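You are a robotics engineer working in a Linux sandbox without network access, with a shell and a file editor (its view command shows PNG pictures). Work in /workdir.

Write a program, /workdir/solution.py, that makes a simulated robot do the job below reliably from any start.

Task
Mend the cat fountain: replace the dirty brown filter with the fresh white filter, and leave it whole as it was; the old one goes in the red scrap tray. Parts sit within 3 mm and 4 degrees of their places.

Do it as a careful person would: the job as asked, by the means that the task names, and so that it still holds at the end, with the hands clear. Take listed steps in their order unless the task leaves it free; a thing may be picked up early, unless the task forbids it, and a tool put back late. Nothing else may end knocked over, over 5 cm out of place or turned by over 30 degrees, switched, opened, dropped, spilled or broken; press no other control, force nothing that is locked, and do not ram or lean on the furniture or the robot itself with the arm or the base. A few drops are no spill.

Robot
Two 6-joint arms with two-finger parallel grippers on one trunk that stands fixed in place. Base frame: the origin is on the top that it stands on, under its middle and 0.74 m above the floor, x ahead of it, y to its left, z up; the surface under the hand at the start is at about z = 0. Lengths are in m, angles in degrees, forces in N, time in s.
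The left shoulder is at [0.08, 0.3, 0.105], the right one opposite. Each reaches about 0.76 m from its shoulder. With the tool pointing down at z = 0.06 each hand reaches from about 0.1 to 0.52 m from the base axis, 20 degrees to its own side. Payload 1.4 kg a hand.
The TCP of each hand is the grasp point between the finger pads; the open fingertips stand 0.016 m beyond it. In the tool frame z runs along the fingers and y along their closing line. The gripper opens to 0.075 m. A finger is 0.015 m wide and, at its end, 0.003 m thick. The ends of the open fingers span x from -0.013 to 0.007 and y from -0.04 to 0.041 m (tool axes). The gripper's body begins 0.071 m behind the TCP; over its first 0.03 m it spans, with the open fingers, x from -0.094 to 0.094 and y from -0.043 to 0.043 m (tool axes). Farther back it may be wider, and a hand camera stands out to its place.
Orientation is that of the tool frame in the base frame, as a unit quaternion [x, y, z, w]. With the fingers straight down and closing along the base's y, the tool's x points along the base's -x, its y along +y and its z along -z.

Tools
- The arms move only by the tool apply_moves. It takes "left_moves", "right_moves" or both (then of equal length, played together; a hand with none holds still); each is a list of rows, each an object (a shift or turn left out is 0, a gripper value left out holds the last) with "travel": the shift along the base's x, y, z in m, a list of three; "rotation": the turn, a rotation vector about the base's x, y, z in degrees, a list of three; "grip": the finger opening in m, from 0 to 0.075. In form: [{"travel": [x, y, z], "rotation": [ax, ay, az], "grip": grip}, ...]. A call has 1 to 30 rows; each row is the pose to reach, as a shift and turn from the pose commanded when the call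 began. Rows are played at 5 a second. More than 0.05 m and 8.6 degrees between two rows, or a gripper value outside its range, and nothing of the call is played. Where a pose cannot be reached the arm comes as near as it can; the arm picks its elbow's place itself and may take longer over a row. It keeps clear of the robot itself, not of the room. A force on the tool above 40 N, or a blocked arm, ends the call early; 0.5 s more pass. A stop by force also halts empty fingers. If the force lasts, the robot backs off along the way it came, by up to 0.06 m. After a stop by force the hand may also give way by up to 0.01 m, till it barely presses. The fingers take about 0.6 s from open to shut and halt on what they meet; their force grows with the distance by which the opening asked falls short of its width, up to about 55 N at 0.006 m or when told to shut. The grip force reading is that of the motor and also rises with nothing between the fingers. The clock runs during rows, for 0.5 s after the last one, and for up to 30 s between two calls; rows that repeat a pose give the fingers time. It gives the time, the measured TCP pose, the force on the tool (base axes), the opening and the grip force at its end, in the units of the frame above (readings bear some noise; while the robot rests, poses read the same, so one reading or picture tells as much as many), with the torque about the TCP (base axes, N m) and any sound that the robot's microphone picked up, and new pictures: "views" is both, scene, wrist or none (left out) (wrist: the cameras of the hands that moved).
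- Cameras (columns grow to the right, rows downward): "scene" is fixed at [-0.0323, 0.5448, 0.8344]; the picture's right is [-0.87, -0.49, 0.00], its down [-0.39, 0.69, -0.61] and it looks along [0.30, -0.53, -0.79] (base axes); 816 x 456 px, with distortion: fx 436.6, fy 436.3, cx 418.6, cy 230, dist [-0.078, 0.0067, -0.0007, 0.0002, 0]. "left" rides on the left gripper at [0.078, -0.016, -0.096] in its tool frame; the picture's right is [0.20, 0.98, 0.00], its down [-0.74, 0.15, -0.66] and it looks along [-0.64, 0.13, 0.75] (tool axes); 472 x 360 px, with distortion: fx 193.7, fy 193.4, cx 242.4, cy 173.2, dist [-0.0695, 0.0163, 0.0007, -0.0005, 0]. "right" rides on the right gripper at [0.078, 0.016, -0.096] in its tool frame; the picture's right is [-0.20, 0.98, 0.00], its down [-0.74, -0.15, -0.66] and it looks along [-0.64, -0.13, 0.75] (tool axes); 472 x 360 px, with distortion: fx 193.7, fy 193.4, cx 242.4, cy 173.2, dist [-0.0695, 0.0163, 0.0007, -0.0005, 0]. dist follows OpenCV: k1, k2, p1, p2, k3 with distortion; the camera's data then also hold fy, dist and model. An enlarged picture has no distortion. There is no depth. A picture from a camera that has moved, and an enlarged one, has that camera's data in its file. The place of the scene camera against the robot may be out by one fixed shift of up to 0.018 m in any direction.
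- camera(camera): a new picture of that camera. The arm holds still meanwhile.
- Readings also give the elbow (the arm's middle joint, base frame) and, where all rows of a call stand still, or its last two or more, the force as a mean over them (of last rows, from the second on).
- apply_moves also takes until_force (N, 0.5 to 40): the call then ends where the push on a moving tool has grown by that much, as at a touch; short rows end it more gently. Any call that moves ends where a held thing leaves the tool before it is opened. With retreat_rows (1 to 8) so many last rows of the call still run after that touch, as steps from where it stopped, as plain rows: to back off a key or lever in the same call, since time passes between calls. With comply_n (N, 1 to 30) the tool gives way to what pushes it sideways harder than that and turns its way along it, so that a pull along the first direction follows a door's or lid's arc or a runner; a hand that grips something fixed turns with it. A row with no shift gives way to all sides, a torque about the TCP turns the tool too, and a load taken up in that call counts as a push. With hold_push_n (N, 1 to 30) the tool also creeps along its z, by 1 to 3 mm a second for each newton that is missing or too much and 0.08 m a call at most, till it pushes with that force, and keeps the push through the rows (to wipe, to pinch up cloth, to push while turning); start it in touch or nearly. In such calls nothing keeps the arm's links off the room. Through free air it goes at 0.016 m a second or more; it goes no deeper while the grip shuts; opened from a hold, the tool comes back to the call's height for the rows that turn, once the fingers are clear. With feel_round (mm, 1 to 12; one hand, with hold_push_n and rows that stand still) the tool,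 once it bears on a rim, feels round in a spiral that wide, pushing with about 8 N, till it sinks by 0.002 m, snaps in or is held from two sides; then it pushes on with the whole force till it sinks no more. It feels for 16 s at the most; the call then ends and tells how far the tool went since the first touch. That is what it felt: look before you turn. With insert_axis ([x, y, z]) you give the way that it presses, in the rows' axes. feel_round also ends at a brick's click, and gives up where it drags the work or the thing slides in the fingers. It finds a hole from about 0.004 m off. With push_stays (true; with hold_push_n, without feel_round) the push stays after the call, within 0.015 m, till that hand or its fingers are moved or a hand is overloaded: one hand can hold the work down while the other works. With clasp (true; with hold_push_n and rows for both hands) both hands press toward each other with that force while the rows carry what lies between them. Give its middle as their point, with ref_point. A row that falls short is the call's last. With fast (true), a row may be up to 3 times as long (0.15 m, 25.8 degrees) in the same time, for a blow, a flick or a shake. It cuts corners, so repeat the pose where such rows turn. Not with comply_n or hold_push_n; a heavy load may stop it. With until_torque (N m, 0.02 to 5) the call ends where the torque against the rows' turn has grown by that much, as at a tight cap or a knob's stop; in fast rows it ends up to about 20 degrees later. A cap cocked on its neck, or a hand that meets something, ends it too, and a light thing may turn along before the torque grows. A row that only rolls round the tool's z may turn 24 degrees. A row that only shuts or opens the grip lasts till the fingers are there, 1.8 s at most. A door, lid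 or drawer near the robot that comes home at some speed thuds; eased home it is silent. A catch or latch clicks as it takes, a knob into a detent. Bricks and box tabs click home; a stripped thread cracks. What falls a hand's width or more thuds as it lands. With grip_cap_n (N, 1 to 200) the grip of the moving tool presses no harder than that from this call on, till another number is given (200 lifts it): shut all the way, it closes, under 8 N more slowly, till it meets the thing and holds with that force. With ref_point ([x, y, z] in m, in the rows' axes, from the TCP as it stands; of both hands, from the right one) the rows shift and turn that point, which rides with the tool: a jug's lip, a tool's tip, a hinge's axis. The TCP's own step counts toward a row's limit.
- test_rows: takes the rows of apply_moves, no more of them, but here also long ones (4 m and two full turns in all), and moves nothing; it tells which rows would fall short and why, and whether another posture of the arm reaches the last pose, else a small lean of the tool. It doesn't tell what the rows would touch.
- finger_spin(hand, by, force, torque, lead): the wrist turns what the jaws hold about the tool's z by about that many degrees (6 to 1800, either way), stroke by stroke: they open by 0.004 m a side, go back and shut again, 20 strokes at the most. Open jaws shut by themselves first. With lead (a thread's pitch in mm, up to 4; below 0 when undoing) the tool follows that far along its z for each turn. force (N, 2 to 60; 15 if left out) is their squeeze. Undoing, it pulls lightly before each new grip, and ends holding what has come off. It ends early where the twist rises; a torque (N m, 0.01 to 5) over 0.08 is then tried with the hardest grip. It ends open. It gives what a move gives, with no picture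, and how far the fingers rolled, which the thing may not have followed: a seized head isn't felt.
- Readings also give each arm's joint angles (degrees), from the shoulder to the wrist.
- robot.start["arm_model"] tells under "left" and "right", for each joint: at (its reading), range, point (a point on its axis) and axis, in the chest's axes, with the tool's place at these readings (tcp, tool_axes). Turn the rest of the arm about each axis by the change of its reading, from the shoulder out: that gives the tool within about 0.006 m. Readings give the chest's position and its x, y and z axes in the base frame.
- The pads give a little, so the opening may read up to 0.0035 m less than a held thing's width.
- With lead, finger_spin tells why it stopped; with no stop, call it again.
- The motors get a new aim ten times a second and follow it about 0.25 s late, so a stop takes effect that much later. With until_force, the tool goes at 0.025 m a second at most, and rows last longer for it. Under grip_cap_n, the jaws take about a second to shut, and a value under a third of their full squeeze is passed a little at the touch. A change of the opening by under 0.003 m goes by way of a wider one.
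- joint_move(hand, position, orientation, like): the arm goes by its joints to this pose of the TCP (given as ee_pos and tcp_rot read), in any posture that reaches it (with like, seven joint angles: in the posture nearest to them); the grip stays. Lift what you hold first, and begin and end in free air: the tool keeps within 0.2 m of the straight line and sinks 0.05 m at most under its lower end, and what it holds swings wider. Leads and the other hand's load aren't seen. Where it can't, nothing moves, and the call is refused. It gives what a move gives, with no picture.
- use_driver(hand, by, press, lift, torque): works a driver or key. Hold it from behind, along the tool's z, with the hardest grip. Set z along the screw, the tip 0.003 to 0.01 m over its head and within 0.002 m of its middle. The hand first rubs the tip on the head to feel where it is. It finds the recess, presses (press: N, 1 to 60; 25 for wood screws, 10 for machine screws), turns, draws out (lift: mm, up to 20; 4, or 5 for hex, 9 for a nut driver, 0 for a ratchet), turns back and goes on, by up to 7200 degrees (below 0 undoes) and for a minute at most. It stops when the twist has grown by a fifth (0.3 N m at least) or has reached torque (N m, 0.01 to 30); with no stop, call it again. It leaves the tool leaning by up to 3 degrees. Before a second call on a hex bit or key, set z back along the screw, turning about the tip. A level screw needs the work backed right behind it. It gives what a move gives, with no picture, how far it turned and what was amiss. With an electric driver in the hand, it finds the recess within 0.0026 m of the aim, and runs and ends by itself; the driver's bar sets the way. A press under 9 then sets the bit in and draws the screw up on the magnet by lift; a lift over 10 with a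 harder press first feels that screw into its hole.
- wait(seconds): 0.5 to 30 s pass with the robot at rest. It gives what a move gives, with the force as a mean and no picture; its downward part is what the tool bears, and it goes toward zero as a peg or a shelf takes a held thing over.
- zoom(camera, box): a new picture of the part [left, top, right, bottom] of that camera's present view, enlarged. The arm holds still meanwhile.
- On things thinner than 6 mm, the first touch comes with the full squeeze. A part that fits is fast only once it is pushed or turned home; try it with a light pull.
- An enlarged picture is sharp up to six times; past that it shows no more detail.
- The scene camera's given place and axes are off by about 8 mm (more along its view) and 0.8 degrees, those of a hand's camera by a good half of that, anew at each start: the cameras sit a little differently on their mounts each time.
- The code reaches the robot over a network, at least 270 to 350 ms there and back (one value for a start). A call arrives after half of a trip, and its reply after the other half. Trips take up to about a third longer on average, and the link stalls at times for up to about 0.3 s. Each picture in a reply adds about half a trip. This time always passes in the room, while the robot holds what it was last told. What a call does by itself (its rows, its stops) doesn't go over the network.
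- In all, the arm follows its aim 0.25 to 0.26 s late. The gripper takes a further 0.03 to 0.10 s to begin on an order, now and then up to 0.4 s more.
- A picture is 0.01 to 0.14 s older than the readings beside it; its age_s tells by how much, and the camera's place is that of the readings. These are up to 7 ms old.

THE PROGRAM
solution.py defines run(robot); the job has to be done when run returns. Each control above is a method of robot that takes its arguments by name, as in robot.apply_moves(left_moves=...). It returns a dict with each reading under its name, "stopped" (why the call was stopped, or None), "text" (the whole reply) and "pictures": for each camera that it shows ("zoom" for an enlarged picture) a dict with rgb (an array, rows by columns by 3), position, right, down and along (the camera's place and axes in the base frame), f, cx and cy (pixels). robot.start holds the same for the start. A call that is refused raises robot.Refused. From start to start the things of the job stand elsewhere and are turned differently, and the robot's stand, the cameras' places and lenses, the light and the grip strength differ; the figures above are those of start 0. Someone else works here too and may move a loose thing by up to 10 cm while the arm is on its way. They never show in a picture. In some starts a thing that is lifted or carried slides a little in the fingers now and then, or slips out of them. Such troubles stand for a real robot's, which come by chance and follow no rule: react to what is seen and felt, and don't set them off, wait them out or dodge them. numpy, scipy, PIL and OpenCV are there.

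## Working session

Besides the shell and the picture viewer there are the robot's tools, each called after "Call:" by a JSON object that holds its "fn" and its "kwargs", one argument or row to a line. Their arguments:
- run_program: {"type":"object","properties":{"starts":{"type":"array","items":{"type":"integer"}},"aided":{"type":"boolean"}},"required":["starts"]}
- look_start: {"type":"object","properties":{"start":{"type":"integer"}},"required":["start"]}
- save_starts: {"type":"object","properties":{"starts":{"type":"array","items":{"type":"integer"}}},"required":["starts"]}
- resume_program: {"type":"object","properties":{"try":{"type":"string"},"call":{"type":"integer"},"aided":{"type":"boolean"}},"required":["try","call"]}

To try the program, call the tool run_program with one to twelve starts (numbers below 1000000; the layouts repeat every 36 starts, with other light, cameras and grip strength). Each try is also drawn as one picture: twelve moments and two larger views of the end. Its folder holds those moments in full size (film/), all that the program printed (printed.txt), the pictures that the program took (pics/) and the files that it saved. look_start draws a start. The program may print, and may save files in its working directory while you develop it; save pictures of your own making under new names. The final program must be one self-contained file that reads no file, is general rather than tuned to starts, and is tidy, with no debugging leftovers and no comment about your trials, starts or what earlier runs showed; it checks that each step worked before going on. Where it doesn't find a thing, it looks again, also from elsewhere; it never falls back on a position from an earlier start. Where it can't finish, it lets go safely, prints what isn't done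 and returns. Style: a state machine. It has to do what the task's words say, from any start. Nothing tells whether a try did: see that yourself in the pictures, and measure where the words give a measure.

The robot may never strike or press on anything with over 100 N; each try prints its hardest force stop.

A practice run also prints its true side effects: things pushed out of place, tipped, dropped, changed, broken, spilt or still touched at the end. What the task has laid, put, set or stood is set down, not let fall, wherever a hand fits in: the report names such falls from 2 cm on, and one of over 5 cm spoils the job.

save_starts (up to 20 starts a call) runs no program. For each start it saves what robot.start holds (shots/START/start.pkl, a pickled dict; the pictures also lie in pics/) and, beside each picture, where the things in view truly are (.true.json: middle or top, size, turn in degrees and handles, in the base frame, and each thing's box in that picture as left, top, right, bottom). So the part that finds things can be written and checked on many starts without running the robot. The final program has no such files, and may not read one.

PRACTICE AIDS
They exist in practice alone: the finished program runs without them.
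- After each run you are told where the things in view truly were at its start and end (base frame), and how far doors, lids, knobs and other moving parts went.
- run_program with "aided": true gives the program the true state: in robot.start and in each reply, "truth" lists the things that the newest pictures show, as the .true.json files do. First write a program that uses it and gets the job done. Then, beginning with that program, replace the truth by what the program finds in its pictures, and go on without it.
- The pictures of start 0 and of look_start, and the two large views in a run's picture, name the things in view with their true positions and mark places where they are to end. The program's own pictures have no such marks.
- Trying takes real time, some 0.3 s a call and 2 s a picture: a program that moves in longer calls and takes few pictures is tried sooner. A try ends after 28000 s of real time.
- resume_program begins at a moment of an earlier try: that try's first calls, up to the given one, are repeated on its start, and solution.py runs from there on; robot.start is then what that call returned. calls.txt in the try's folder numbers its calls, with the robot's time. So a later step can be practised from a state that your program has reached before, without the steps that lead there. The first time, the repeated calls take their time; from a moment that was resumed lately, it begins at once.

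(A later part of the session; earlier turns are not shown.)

```bash
cd /workdir/dev; cat src/60_plan.py src/40_arm.py
```

```text
# ---------------------------------------------------------------- planning

CARRY_HEIGHT = 0.14     # a carried part's foot passes over the pipe at this height


def gripping(arm, part, pose, lean, spin):
    """The tool's pose that holds the part by its hub, tilted as the part is."""
    pinch = pose.apply(part.grip * UP)
    R = pose.R @ rot_z(-pose.yaw) @ arm.stance(pinch, lean, spin).R
    return Pose(pinch - R @ PINCH, R)


def clears_fountain(tool, fountain):
    housing = tool.apply(HOUSING) - fountain
    return not ((np.hypot(*housing[:, :2].T) < BASIN.radius + 0.015) & (housing[:, 2] < BASIN.body[1] + 0.012)).any()


def plan_grip(arm, part, pose, goal, fountain, turn_free):
    """The easiest way for the arm to take the part from its pose to the goal, or None: the part's pose in the
    tool's axes, and the goal, turned as it suits (by the part's period, or any way if turn_free)."""
    @lru_cache(maxsize=None)
    def fits(end, lean, spin, margin):
        low, high = (gripping(arm, part, each, lean, spin) for each in (end, end.level(CARRY_HEIGHT)))
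        if not (clears_fountain(low, fountain) and arm.joints(high)[1] and arm.joints(low)[1]):
            return False
        return arm.permits([high, low, low.shifted(-margin * heading(arm.azimuth(low.p)))])

    swing = arm.azimuth(goal.p) - arm.azimuth(pose.p)
    first, step = (swing, 10.0) if turn_free else (wrap(goal.yaw - pose.yaw), part.period)
    options = []
    for lean, spin, periods in product((15, 11, 19, 7, 23, 27, 31), range(-60, 61, 10), range(-9, 10)):
        turn = first + periods * step
        goal_spin = 5 * round(wrap(spin + turn - swing) / 5)
        if abs(goal_spin) <= 60:
            unlike_before = periods != 0 and part is not FRESH_FILTER and not turn_free
            cost = abs(lean - 15) + 0.15 * abs(spin) + 0.25 * abs(goal_spin) + 20 * unlike_before
            options.append((cost, lean, spin, goal_spin, turn))
    for margin, (_, lean, spin, goal_spin, turn) in product((0.025, 0.008), sorted(options)):
        if fits(pose, lean, spin, margin) and fits(goal, lean, goal_spin, margin):
            return gripping(arm, part, pose, lean, spin).inverse() @ pose, Pose(goal.p, rot_z(pose.yaw + turn))
    return None


def other_grips(part):
    """The part's poses in the tool's axes when a filter is held by its rim, or the daisy by its stem."""
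    radius, z, slant, roll = part.other_grip
    for turn, half_turns in product(range(0, 360, 15), (0, 1)):
        pinch = Pose([radius, 0.0, z], rot([0.0, -np.radians(slant), 0.0])).turned(roll + 180 * half_turns)
        yield (Pose(np.zeros(3), rot_z(turn)) @ pinch @ Pose(-PINCH)).inverse()


def plan_turn(arm, part, pose, spot, fountain):
    """How the arm takes a part that lies on edge or upside down, and tips it so far over the spot that it will sink
    onto its foot, or None: the part's pose in the tool's axes, its pose when lifted, and its pose on the spot."""
    def hanging(point, R, z):
        return Pose(at_height(point, z - part.bounds(Pose(np.zeros(3), R), 0.0)[:, 2].min()), R)

    def fits(pose):
        tool = pose @ in_hand.inverse()
        return tool.apply(HOUSING)[:, 2].min() > 0.015 and clears_fountain(tool, fountain) and arm.joints(tool)[1]

    clear = pose.p + 0.04 * unit(at_height(pose.p - fountain, 0.0))
    outward = np.cross(heading(arm.azimuth(pose.p)), UP)
    for in_hand in sorted(other_grips(part), key=lambda each: -(pose @ each.inverse()).tilt):
        if (pose @ in_hand.inverse()).tilt < 125 or not fits(pose) or not fits(pose.shifted(0.03 * UP)):
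            continue
        highs = (hanging(clear, rot(angle * outward) @ pose.R, CARRY_HEIGHT) for angle in np.arange(0, 0.9, 0.1))
        high = next(filter(fits, highs), None)
        for lean, spin, roll in product((65, 60, 55), sorted(range(-100, 101, 20), key=abs), (0, 90, -90, 180)):
            R = arm.stance(spot, lean, spin).turned(roll).R @ in_hand.R
            over, laid = hanging(spot, R, CARRY_HEIGHT), hanging(spot, R, 0.0)
            if high and laid.tilt < 72 and fits(laid) and fits(over):
                if arm.permits([each @ in_hand.inverse() for each in (high, pose, high, over, laid)]):
                    return in_hand, high, laid
    return None


def watch_pose(arm, fountain, other, postures):
    """Where the arm's camera best sees the basin and a part over it from the side, past its own fingers,
    while it stays clear of the other arm in the given postures."""
    sights, outward, options = BASIN.bounds(Pose(fountain), 0.0), np.sign(arm.base[1]), []
    grid = product((0.17, 0.2, 0.23, 0.27), range(-40, 101, 20), range(15, 60, 4), range(-45, 91, 15))
    for distance, turn, lean, roll in grid:
        point = fountain - distance * heading(arm.azimuth(fountain) - outward * turn) + 0.26 * UP
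        pose = arm.stance(arm.within(point, 0.15, 0.42), lean).turned(outward * roll)
        arm.lens.pose = pose @ arm.mount
        pixels = arm.lens.project(sights) / arm.lens.size
        astray = np.abs(pixels - np.clip(pixels, 0.02, [0.98, 0.42])).max()
        options.append((400 * astray + 100 * distance + 0.3 * abs(turn - 5) + abs(lean - 35) + 0.2 * abs(roll), pose))
    least_gap = 0.035
    for _, pose in sorted(options, key=lambda option: option[0])[:1000]:
        gap = arm.clearance(pose, other, postures) if arm.joints(pose)[1] else 0.0
        if gap > least_gap:
            if arm.permits([pose.shifted([0.0, -0.012 * outward, 0.0])] * len(postures), other, postures):
                return pose
            least_gap = gap + 0.004
    raise Trouble(f"the {arm.side} hand finds no room to watch the basin")


def parking_spot(arm, part, room, fountain):
    """The best place on bare table for the part, or None. The dish gets the first choice."""
    from_base, from_fountain = TABLE - arm.base, TABLE - fountain
    radius, distance = np.linalg.norm(from_base, axis=-1), np.linalg.norm(from_fountain, axis=-1)
    past_fountain = np.abs(np.cross(unit(from_base), fountain - arm.base)[..., 2]) < 0.17
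    usable = (radius > 0.235) & (radius < 0.43) & (distance > 0.24) & (from_base[..., 0] > 0) & ~past_fountain
    cost = 0.3 * distance + np.abs(radius - 0.29) + 2 * np.maximum(from_fountain[..., 0] - 0.03, 0)
    for each in (DISH, DAISY):
        spare = room - each.radius
        merit = np.where(usable & (spare > 0.025), 4 * np.minimum(spare, 0.06) - cost, -np.inf)
        spot = TABLE[np.unravel_index(merit.argmax(), merit.shape)] if merit.max() > -np.inf else None
        if each is part:
            return spot
        if spot is not None:
            room = np.minimum(room, np.linalg.norm(TABLE - spot, axis=-1) - each.radius - 0.025)


# ---------------------------------------------------------------- arms

OPEN = 0.075
TIP_CORNER = np.array([0.0035, 0.0, 0.016])     # in the tool's axes, between the fingertips' corners that the camera sees
FINGERS = np.array([[0.0, y, z] for y in (-0.05, 0.05) for z in (-0.005, 0.035)])
PINCH = np.array([0.0, 0.0, 0.010])             # the point between the fingers by which parts are held
HOUSING = np.array([[0.094, 0.04, -0.082], [0.094, -0.04, -0.082], *product((-0.048, 0.048), (-0.09, 0.09), [-0.071])])
DEAD_BAND = np.array([0.34, 0.85, 0.52, 0.62, 0.68, 0.58])   # degrees that friction holds each joint back
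TRAVEL_HEIGHT = 0.19                            # the empty hand passes over the whole fountain at this height
LOOKOUTS = (0, -55, 55)                         # directions in which a hand looks over the table; > 0 is its own side


class Trouble(Exception):
    """Something didn't go as it should."""


class Arm:
    """One arm with its camera. Its poses are true ones: the readings corrected by the calibration."""

    def __init__(self, robot, side):
        self.robot, self.side = robot, side
        start = robot.start
        self.chain = Chain(start["arm_model"][side], np.array(start["chest position"]))
        self.base = at_height(self.chain.points[0], 0.0)
        self.errors = np.zeros(12)          # joint offsets (degrees), camera shift (mm) and turn (degrees)
        self.q = self.chain.zero
        self.take(start)
        self.command, self.q_command = self.reading, self.q
        self.heard = ""
        self.sag = np.zeros(6)              # the middle of each joint's dead band
        self.lens = View(start["pictures"][side])
        self.mount = self.reading.inverse() @ self.lens.pose

    def take(self, reply):
        """Takes the readings of a reply."""
        side = self.side
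        self.reading = Pose(reply[side + "_ee_pos"], Rotation.from_quat(reply[side + "_tcp_rot"]).as_matrix())
        self.q = self.chain.inverse(self.reading, self.q)[0]
        self.opening = reply[side + "_gripper_width"]

    @property
    def pose(self):
        return self.chain.forward(self.q + self.errors[:6])

    def camera_pose(self, q, errors):
        mount = Pose(self.mount.p + 1e-3 * errors[6:9], rot(np.radians(errors[9:])) @ self.mount.R)
        return self.chain.forward(q + errors[:6]) @ mount

    def azimuth(self, point):
        return float(np.degrees(np.arctan2(point[1] - self.base[1], point[0] - self.base[0])))

    def radius(self, point):
        return norm(point[:2] - self.base[:2])

    def within(self, point, near, far):
        """The nearest point whose distance from the arm's base lies between the two."""
        return at_height(self.base + np.clip(self.radius(point), near, far) * heading(self.azimuth(point)), point[2])

    def stance(self, point, lean, spin=0.0):
        """The tool at a point, its fingers leaning away from the arm's base, then turned about the vertical."""
        return Pose(point, rot_z(self.azimuth(point) + spin) @ rot([0, -np.radians(lean), 0]) @ np.diag([-1, 1, -1]))

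    def easy_stance(self, point, least=15.0, spin=0.0):
        """The stance with the smallest lean that the arm reaches, or None."""
        stances = (self.stance(point, lean, spin) for lean in np.arange(least, least + 30, 2))
        return next((stance for stance in stances if self.joints(stance)[1]), None)

    def lookout(self, direction):
        return self.easy_stance(self.base + 0.18 * heading(direction * np.sign(self.base[1])) + 0.21 * UP)

    def joints(self, pose, near=None):
        """The readings that give a true pose, and whether they are well within reach."""
        if near is None:
            near = np.array([self.azimuth(pose.p) * self.chain.axes[0, 2], 0, 100, 60, 90, 0])
        q, found = self.chain.inverse(pose, near + self.errors[:6])
        q = q - self.errors[:6]
        low, high = self.chain.limits.T
        return q, found and bool((q > low + 4).all() and (q < high - 4).all() and q[2] > 28)

    def balls(self, q):
        """Middles and radii of balls that enclose the arm from the elbow on."""
        tool, joints, _ = self.chain.frames(q)
        hand = tool.apply([[0, 0.05, -0.08], [0, -0.05, -0.08], self.mount.p, [0, 0, 0]])
        return np.vstack([joints[2:], joints[2:4].mean(0), hand]), np.array([0.07] * 5 + [0.05] * 3 + [0.04])

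    def clearance(self, pose, other, postures):
        """The least gap between this arm at a pose and the other arm in any of its postures."""
        middles, radii = self.balls(self.joints(pose)[0])
        return min((np.linalg.norm(middles[:, None] - others, axis=-1) - radii[:, None] - other_radii).min()
                   for others, other_radii in map(other.balls, postures))

    def row(self, pose):
        return {"travel": (pose.p - self.command.p).tolist(),
                "rotation": np.degrees(rot_vector(pose.R @ self.command.R.T)).tolist()}

    def permits(self, poses, other=None, postures=()):
        """Whether the robot's own check lets the arm go through these poses, and the other through its postures."""
        moves = {}
        for arm, path in ((self, [self.joints(pose)[0] for pose in poses]), (other, postures)):
            if path:
                stages = np.linspace([arm.q, *path[:-1]], path, 6, axis=1)[:, 1:].reshape(-1, 6)
                moves[arm.side + "_moves"] = [arm.row(arm.chain.forward(q)) for q in stages]
        return "every row is in reach" in self.robot.test_rows(**moves)["text"]

    def send(self, commands, grip=None):
        """Plays a list of joint commands."""
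        stages = []
        for last, q in zip([self.q_command, *commands], commands):
            a, b = self.chain.forward(last), self.chain.forward(q)
            count = int(max(norm(b.p - a.p) / 0.043, a.angle_to(b) / 7.5)) + 1
            stages += list(np.linspace(last, q, count + 1)[1:])
        for first in range(0, len(stages), 30):
            batch = stages[first:first + 30]
            rows = [self.row(self.chain.forward(q)) for q in batch]
            if grip is not None:
                rows[0]["grip"] = float(np.clip(grip, 0.0, OPEN))
            reply = self.robot.apply_moves(**{self.side + "_moves": rows})
            self.take(reply)
            self.heard += str(reply.get("heard", ""))
            self.command, self.q_command = self.chain.forward(batch[-1]), batch[-1]
            if reply["stopped"] or norm(self.reading.p - self.command.p) > 0.05:
                self.command, self.q_command, self.sag = self.reading, self.q, np.zeros(6)
                raise Trouble(f"the {self.side} arm was stopped ({reply['stopped'] or 'it fell short'})")

    def play(self, path, grip=None, free=True):
        """Runs through a list of joint readings, each joint's command leading by its dead band.
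        A move in free air also shows where the middle of each dead band lies."""
        lead = np.clip((self.q_command - self.q - self.sag) / DEAD_BAND, -1, 1)
        commands, before = [], self.q
        for last, q in zip([before, *path], path):
            lead = np.clip(lead + (q - last) / 0.06, -1, 1)
            commands.append(np.clip(q + self.sag + lead * DEAD_BAND, *self.chain.limits.T))
        self.send(commands + commands[-1:], grip)
        if free:
            lag = self.q_command - self.q
            followed = (np.abs(self.q - before) > 0.25) & (np.abs(lead) == 1)
            self.sag = self.sag + 0.35 * followed * (lag - lead * DEAD_BAND - self.sag)
            self.sag = np.clip(self.sag, lag - 1.15 * DEAD_BAND, lag + 1.15 * DEAD_BAND)

    def move(self, *poses, step=0.03, grip=None, free=True):
        """Moves in straight lines through true poses."""
        path = [self.q]
        for last, pose in zip([self.pose, *poses], poses):
            count = int(max(norm(pose.p - last.p) / step, last.angle_to(pose) / 4.5)) + 1
            for i in range(count):
                path.append(self.joints(last.toward(pose, (i + 1) / count), path[-1])[0])
        if norm(self.chain.forward(path[-1] + self.errors[:6]).p - poses[-1].p) > 0.002:
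            raise Trouble(f"the {self.side} arm doesn't reach so far")
        self.play(path[1:], grip, free)

    def raised(self, pose, height):
        """The pose at that height at least, drawn in toward the base if the arm is too short for it."""
        point = at_height(pose.p, max(pose.p[2], height))
        poses = [Pose(self.within(point, 0.0, self.radius(point) - pull), pose.R) for pull in np.arange(0, 0.1, 0.01)]
        return next((each for each in poses if self.joints(each)[1]), poses[0])

    def travel(self, goal, height=TRAVEL_HEIGHT, grip=None):
        """Goes up to a height, over to the goal without cutting close by the arm's base, and down."""
        here = self.pose
        if norm(goal.p - here.p) < 0.008 and here.angle_to(goal) < 2 and grip is None:
            return
        start, end = self.raised(here, height), self.raised(goal, height)
        near = min(0.21, self.radius(start.p), self.radius(end.p))
        way = [start.toward(end, share) for share in np.linspace(0, 1, int(norm(end.p - start.p) / 0.056) + 2)]
        self.move(*[Pose(self.within(pose.p, near, np.inf), pose.R) for pose in way], goal, grip=grip)

    def go_home(self):
        self.travel(self.lookout(0))

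    def settle(self, pose, within=0.001):
        for _ in range(4):
            if norm(self.pose.p - pose.p) < within:
                break
            self.move(pose, step=0.01)

    def lower(self, goal, stage=0.012):
        """Sinks to a pose in short stages, and no farther once something bears the tool, which then stalls and lags
        more than friction explains. The soft joints keep the push to a few newtons. Returns whether it met something."""
        start = self.pose
        count = int(norm(goal.p - start.p) / stage) + 1
        for i in range(count):
            aim, before = start.toward(goal, (i + 1) / count), self.pose.p[2]
            self.move(aim, step=0.004, free=False)
            stalled = before - self.pose.p[2] < 0.5 * (start.p[2] - goal.p[2]) / count
            if stalled and self.pose.p[2] - aim.p[2] > max(0.007, 0.075 * self.radius(aim.p) ** 2):
                return True
        return False

    def relax(self):
        """Takes the push off what the tool bears on."""
        self.play([self.q], free=False)

    def grip(self, opening):
        self.send([self.q_command] * 5, opening)

    def look(self, points=None):
        """A new picture of the hand's camera, enlarged to the points if there are any."""
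        self.lens.pose = self.camera_pose(self.q, self.errors)
        if points is None:
            picture = self.robot.camera(camera=self.side)["pictures"][self.side]
        else:
            pixels = np.clip(self.lens.project(points), 0, self.lens.size - 1)
            middle, span = (pixels.max(0) + pixels.min(0)) / 2, np.ptp(pixels, axis=0) + 10
            half = np.clip((span / self.lens.size).max(), 1 / 6, 1) * self.lens.size / 2
            middle = np.clip(middle, half, self.lens.size - half)
            box = [int(round(value)) for value in np.r_[middle - half, middle + half]]
            picture = self.robot.zoom(camera=self.side, box=box)["pictures"]["zoom"]
        view = View(picture)
        self.q = self.chain.inverse(view.pose @ self.mount.inverse(), self.q)[0]
        view.pose = self.camera_pose(self.q, self.errors)
        return view
```

```bash
cd /workdir/dev; cat src/10_geom.py src/20_view.py src/25_parts.py
```

```text
"""Mends the cat fountain.

The daisy and the dish are lifted off the basin's pipe and laid aside, the dirty filter goes into the scrap tray,
and the fresh filter, the dish and the daisy are threaded back on. Things are found by colour and measured by
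fitting their outlines to the pictures of the hands' cameras; `Job` is the state machine that does the work.
"""
from collections import Counter
from contextlib import suppress
from dataclasses import dataclass, replace
from enum import Enum
from functools import lru_cache
from itertools import product

import cv2
import numpy as np
from scipy import ndimage
from scipy.optimize import least_squares
from scipy.spatial.transform import Rotation

UP = np.array([0.0, 0.0, 1.0])
SIDES = ("left", "right")


# ---------------------------------------------------------------- geometry

def rot(vector):
    """Rotation matrix of a rotation vector in radians."""
    return cv2.Rodrigues(np.asarray(vector, float))[0]


def rot_z(degrees):
    return rot([0.0, 0.0, np.radians(degrees)])


def rot_vector(matrix):
    return Rotation.from_matrix(matrix).as_rotvec()


def unit(vector):
    return vector / np.linalg.norm(vector, axis=-1, keepdims=True)


def norm(vector):
    return float(np.linalg.norm(vector))


def at_height(point, z):
    return np.array([point[0], point[1], z])


def wrap(angle, period=360.0):
    return (angle + period / 2) % period - period / 2


def heading(degrees):
    return rot_z(degrees)[:, 0]


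def ring(radius, z, angles):
    return np.stack([radius * np.cos(angles), radius * np.sin(angles), z + 0 * angles], -1)


class Pose:
    """A place p and a rotation R."""

    def __init__(self, p, R=None):
        self.p = np.array(p, float)
        self.R = np.eye(3) if R is None else np.array(R, float)

    def __matmul__(self, other):
        return Pose(self.p + self.R @ other.p, self.R @ other.R)

    def inverse(self):
        return Pose(-self.R.T @ self.p, self.R.T)

    def apply(self, points):
        return np.asarray(points) @ self.R.T + self.p

    def shifted(self, by):
        return Pose(self.p + by, self.R)

    def turned(self, degrees):
        """Turned about its own z axis."""
        return Pose(self.p, self.R @ rot_z(degrees))

    def level(self, z):
        return Pose(at_height(self.p, z), rot_z(self.yaw))

    def angle_to(self, other):
        return float(np.degrees(norm(rot_vector(other.R @ self.R.T))))

    def toward(self, other, share):
        turn = rot(share * rot_vector(other.R @ self.R.T))
        return Pose(self.p + share * (other.p - self.p), turn @ self.R)

    @property
    def tilt(self):
        return float(np.degrees(np.arccos(np.clip(self.R[2, 2], -1, 1))))

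    @property
    def yaw(self):
        return float(np.degrees(np.arctan2(self.R[1, 0] - self.R[0, 1], self.R[0, 0] + self.R[1, 1])))


class Chain:
    """The kinematics of one arm, in the degrees of its six joints."""

    JOINTS = [0, 1, 3, 4, 5, 6]

    def __init__(self, model, chest):
        self.zero = np.array(model["at"])[self.JOINTS]
        self.limits = np.array(model["range"])[self.JOINTS]
        self.points = np.array(model["point"])[self.JOINTS] + chest
        self.axes = unit(np.array(model["axis"])[self.JOINTS])
        axes = Rotation.from_matrix(np.array(model["tool_axes"]).T).as_matrix()
        self.tool = Pose(np.array(model["tcp"]) + chest, axes)

    def frames(self, q):
        """The tool's pose, and a point and the axis of each joint."""
        R, t, points, axes = np.eye(3), np.zeros(3), [], []
        for point, axis, angle in zip(self.points, self.axes, np.radians(q - self.zero)):
            points.append(R @ point + t)
            axes.append(R @ axis)
            turn = rot(axis * angle)
            t, R = t + R @ (point - turn @ point), R @ turn
        return Pose(t, R) @ self.tool, np.array(points), np.array(axes)

    def forward(self, q):
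        return self.frames(q)[0]

    def jacobian(self, q):
        """Shift and turn of the tool for a radian of each joint."""
        tool, points, axes = self.frames(q)
        return tool, np.cross(axes, tool.p - points).T, axes.T

    def inverse(self, pose, q):
        """The joints nearest to q that give the pose, and whether they do."""
        q = np.array(q, float)
        for _ in range(40):
            tool, shift, turn = self.jacobian(q)
            miss = np.r_[pose.p - tool.p, 0.2 * rot_vector(pose.R @ tool.R.T)]
            if norm(miss) < 2e-5:
                return q, True
            J = np.vstack([shift, 0.2 * turn])
            step = np.degrees(np.linalg.solve(J.T @ J + 1e-5 * np.eye(6), J.T @ miss))
            q += step * min(1.0, 20.0 / np.abs(step).max())
        return q, False



# ---------------------------------------------------------------- pictures

class View:
    """A picture with the pose and the lens of its camera."""

    def __init__(self, picture):
        self.rgb = np.asarray(picture["rgb"]).astype(np.float32)
        axes = np.array([picture["right"], picture["down"], picture["along"]]).T
        self.pose = Pose(picture["position"], Rotation.from_matrix(axes).as_matrix())
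        self.f = picture["f"]
        self.K = np.array([[self.f, 0, picture["cx"]], [0, picture.get("fy", self.f), picture["cy"]], [0, 0, 1.0]])
        self.dist = np.array(picture.get("dist", np.zeros(5)), float)
        self.size = np.array(self.rgb.shape[1::-1])
        self.channels, self.masks = colours(self.rgb)

    def project(self, points):
        """Pixels of points; those far outside the field of view land far outside the picture."""
        c = (points - self.pose.p) @ self.pose.R
        x, y = (c[..., i] / np.maximum(c[..., 2], 1e-4) for i in (0, 1))
        r2 = np.minimum(x * x + y * y, 4.0)
        k1, k2, p1, p2, k3 = self.dist
        gain = 1 + r2 * (k1 + r2 * (k2 + r2 * k3))
        xs, ys = np.clip(x, -2, 2), np.clip(y, -2, 2)
        u = x * gain + 2 * p1 * xs * ys + p2 * (r2 + 2 * xs * xs)
        v = y * gain + 2 * p2 * xs * ys + p1 * (r2 + 2 * ys * ys)
        return np.stack([self.K[0, 0] * u + self.K[0, 2], self.K[1, 1] * v + self.K[1, 2]], -1)

    def rays(self, pixels):
        flat = cv2.undistortPoints(np.array(pixels, float).reshape(-1, 1, 2), self.K, self.dist).reshape(-1, 2)
        return np.c_[flat, np.ones(len(flat))] @ self.pose.R.T

    def on_plane(self, pixels, plane):
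        """Where the pixels' rays meet the xy plane of a pose, in that pose's axes."""
        eye, rays = plane.inverse().apply(self.pose.p), self.rays(pixels) @ plane.R
        return eye - rays * (eye[2] / rays[:, 2:])

    def inside(self, pixels, margin=1.0):
        return ((pixels >= margin) & (pixels <= self.size - 1 - margin)).all(-1)

    def scale(self, point):
        """Pixels to a metre at the point."""
        return self.f / max((point - self.pose.p) @ self.pose.R[:, 2], 0.02)

    def shows(self, points, covers=(), beside=0.0):
        """Which points are in the picture and behind no cover, with no gripper at their pixels (or so far beside)."""
        pixels = self.project(points)
        shown = self.inside(pixels, 4) & (sample(self.masks["gripper"], pixels + beside) < 0.5)
        for cover in covers:
            shown &= ~cover.hides(points, self.pose.p)
        return shown


@dataclass
class Cover:
    """A cylinder round a pose's z axis that hides what lies behind it."""
    pose: Pose
    radius: float
    low: float
    high: float

    def hides(self, points, eye):
        points, eye = self.pose.inverse().apply(points), self.pose.inverse().apply(eye)
        rays = eye - points
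        ends = np.sort((np.array([self.low, self.high]) - points[..., 2:]) / (rays[..., 2:] + 1e-9))
        first, last = np.maximum(ends[..., 0], 0.0), np.minimum(ends[..., 1], 1.0)
        points, rays = points[..., :2], rays[..., :2]
        nearest = np.clip(-(points * rays).sum(-1) / ((rays ** 2).sum(-1) + 1e-12), first, last)
        return (last > first) & (np.linalg.norm(points + nearest[..., None] * rays, axis=-1) < self.radius)


def colours(rgb):
    """For each colour, a picture in which things of that colour are bright, and a mask of where they are.
    The dirty filter is a little greener than the wood."""
    r, g, b = cv2.split(rgb)
    hue, saturation, value = cv2.split(cv2.cvtColor(cv2.blur(rgb, (3, 3)) / 255, cv2.COLOR_RGB2HSV))
    warm = (hue > 20) & (hue < 52) & (saturation > 0.28) & (saturation < 0.78) & (value > 0.22)
    wood_hue = float(np.percentile(hue[warm], 35)) if warm.any() else 33.0
    channels = {"light": g, "white": np.minimum(r, b), "blue": b - r, "yellow": np.minimum(r, g) - b, "red": r - g,
                "green": 2 * (g - r), "brown": np.minimum(1.5 * (g - b), 40 + 4 * (g - b - wood_hue / 60 * (r - b)))}
    black = ((rgb.max(2) < 62) & (np.ptp(rgb, axis=2) < 16)).astype(np.uint8)
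    black = cv2.morphologyEx(black, cv2.MORPH_OPEN, np.ones((3, 3), np.uint8))
    masks = {"warm": warm,
             "wood": warm & (hue <= wood_hue + 4),
             "brown": warm & (hue > wood_hue + 4),
             "white": (saturation < 0.24) & (value > 0.36),
             "yellow": (hue > 37) & (hue < 62) & (saturation > 0.68) & (value > 0.25),
             "green": (hue > 90) & (hue < 150) & (saturation > 0.2) & (value > 0.25),
             "blue": (hue > 180) & (hue < 213) & (saturation > 0.28) & (value > 0.27),
             "red": (np.abs(wrap(hue)) < 16) & (saturation > 0.5) & (value > 0.18),
             "gripper": cv2.dilate(black, np.ones((7, 7), np.uint8))}
    return channels, {name: mask.astype(np.float32) for name, mask in masks.items()}


def sample(image, pixels):
    """The image's values at a list or a grid of pixels."""
    x, y = (np.atleast_2d(np.clip(pixels[..., i], -9999, 9999)).astype(np.float32) for i in (0, 1))
    return cv2.remap(image, x, y, cv2.INTER_LINEAR, borderMode=cv2.BORDER_REPLICATE).reshape(pixels.shape[:-1])


# ---------------------------------------------------------------- the things and their shapes

class Edge:
    """An edge round a thing's axis, given as (radius, height); the colour's contrast falls outward if sign > 0.

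    A wall has a foot and a top. From above it shows its foot where it faces the camera, else its top, and at the
    heights of `sides` its two flanks. `shape` scales the radius by the angle.
    """

    def __init__(self, colour, sign, foot, top=None, count=72, sides=None, shape=np.ones_like, far_only=False):
        self.colour, self.sign, self.foot, self.top = colour, sign, foot, top or foot
        self.sides, self.shape, self.far_only = sides, shape, far_only
        self.angles = (np.arange(count) + 0.5) * 2 * np.pi / count

    def points(self, eye):
        """Points, tangents and outward directions in the thing's axes, seen from the eye."""
        (r0, z0), (r1, z1) = self.foot, self.top
        a, flare = self.angles, (r1 - r0) / max(z1 - z0, 1e-6)
        line = ring(self.shape(a), 0.0, a)
        tangents = unit(ring(self.shape(a + 0.01), 0.0, a + 0.01) - ring(self.shape(a - 0.01), 0.0, a - 0.01))
        outward = np.cross(tangents, UP)
        facing = (((eye - line * r0 - z0 * UP) * (outward - flare * UP)).sum(1) > 0) ^ (eye[2] < 0)
        points = np.where(facing[:, None], line * r0 + z0 * UP, line * r1 + z1 * UP)
        if self.far_only:
            points, tangents, outward = points[~facing], tangents[~facing], outward[~facing]
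        reach = (r0 + flare * (eye[2] - z0)) / max(norm(eye[:2]), 1e-6)
        if self.sides is not None and abs(reach) < 0.95:
            heights = np.tile(self.sides, 2)
            a = np.arctan2(eye[1], eye[0]) + np.repeat([-1, 1], len(self.sides)) * np.arccos(reach)
            points = np.vstack([points, ring(r0 + flare * (heights - z0), heights, a)])
            tangents = np.vstack([tangents, ring(flare, 1.0, a)])
            outward = np.vstack([outward, ring(1.0, 0.0, a)])
        return points, tangents, outward


@dataclass(frozen=True, eq=False)
class Thing:
    """A thing's shape in its own axes, z up from its foot."""
    name: str
    colour: str
    radius: float
    body: tuple                 # between these heights it has about that radius
    height: float
    edges: tuple = ()
    edges_below: tuple = ()     # those that it shows when upside down
    patch: tuple = None         # radius and two heights of what has that colour, if it isn't the body
    hub: tuple = (0.0, 0.0)     # radius and lower end of what stands up in its middle
    period: float = 360.0       # it looks the same after this turn
    seat: float = 0.0           # height of its foot in the whole fountain
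    bore: float = 0.0           # height of its bore's mouth
    grip: float = 0.0           # height at which it is held; 0 for what isn't handled
    width: float = 0.0          # the opening that holds it
    other_grip: tuple = None    # to turn it over: radius and height of the pinch, slant and roll of the tool

    def bounds(self, pose, margin):
        around = np.radians(np.arange(0, 360, 15))
        return pose.apply(np.vstack([ring(self.radius + margin, z, around) for z in (0.0, self.body[1])]
                                    + [(self.height + margin) * UP]))

    def in_shade(self):
        """As it looks when its wall lies in shade, so that its top edge is its outline."""
        wall, *others = self.edges
        return replace(self, edges=(Edge(wall.colour, wall.sign, wall.top), *others))

    def covers(self, pose):
        return [Cover(pose, self.radius + 0.004, self.body[0] - 0.003, self.body[1] + 0.003),
                Cover(pose, self.hub[0] + 0.003, 0.0, self.height + 0.003)]


def petals(angles):
    return 1 - 0.169 * np.abs(wrap(angles, np.pi / 4) / (np.pi / 8)) ** 3.2


def tray_sides(angles):
    return (np.abs(np.cos(angles)) ** 10 + np.abs(np.sin(angles) * 19 / 17) ** 10) ** -0.1


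FILTER_SHAPE = dict(radius=0.063, body=(0.0, 0.012), height=0.026, hub=(0.017, 0.01), period=60.0, seat=0.056,
                    grip=0.0215, width=0.0305, other_grip=(0.054, 0.006, 90, 90))
PETALS = Edge("white", 1, (0.037, 0.0152), (0.037, 0.0172), 96, shape=petals)

BASIN = Thing("basin", "white", 0.09, (0.006, 0.083), 0.125, hub=(0.0075, 0.056), edges=(
    Edge("white", 1, (0.08545, 0.0058), (0.08967, 0.0833), sides=np.linspace(0.01, 0.07, 9)),
    Edge("white", -1, (0.0824, 0.083)),
    Edge("white", 1, (0.00705, 0.09), (0.00705, 0.1233), 12, np.linspace(0.095, 0.12, 5), far_only=True)))
DIRTY_FILTER = Thing("dirty filter", "brown", **FILTER_SHAPE, edges=(
    Edge("brown", 1, (0.0628, 0.0005), (0.0628, 0.012)),
    Edge("light", -1, (0.0596, 0.012)),
    Edge("light", -1, (0.0075, 0.0256), count=12)))
FRESH_FILTER = Thing("fresh filter", "white", **FILTER_SHAPE, edges=(
    Edge("white", 1, (0.0628, 0.0005), (0.0628, 0.012)),
    Edge("light", -1, (0.0603, 0.012), far_only=True),
    Edge("light", -1, (0.0075, 0.0256), count=12)))
DISH = Thing("dish", "blue", 0.091, (0.004, 0.014), 0.029, hub=(0.019, 0.009), period=20.0, seat=0.08, bore=0.005,
             grip=0.0185, width=0.0386)
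DAISY = Thing("daisy", "yellow", 0.036, (0.015, 0.018), 0.036, patch=(0.0146, 0.024, 0.032), hub=(0.0155, 0.017),
              period=45.0, seat=0.112, grip=0.026, width=0.0275, other_grip=(0.0, 0.006, 50, 0), edges=(
    PETALS,
    Edge("yellow", 1, (0.0146, 0.0173), (0.0146, 0.0317), 32, np.linspace(0.02, 0.028, 4)),
    Edge("light", -1, (0.0037, 0.036), count=12)), edges_below=(
    PETALS,
    Edge("green", 1, (0.011, 0.0), (0.011, 0.015), 32, np.linspace(0.003, 0.012, 4)),
    Edge("light", -1, (0.0073, 0.0), count=16)))
TRAY = Thing("tray", "red", 0.092, (0.004, 0.022), 0.025, period=180.0, edges=(
    Edge("red", 1, (0.093, 0.002), (0.095, 0.024), 192, shape=tray_sides),))

DAISY_STEM = replace(DAISY, colour="green", patch=(0.011, 0.024, 0.034))    # as it lies upside down
FILTERS = (DIRTY_FILTER, FRESH_FILTER)
DISH_HOLES = (0.0548, 0.009)    # radius and height of the ring of holes
TRAY_FLOOR = 0.004
```

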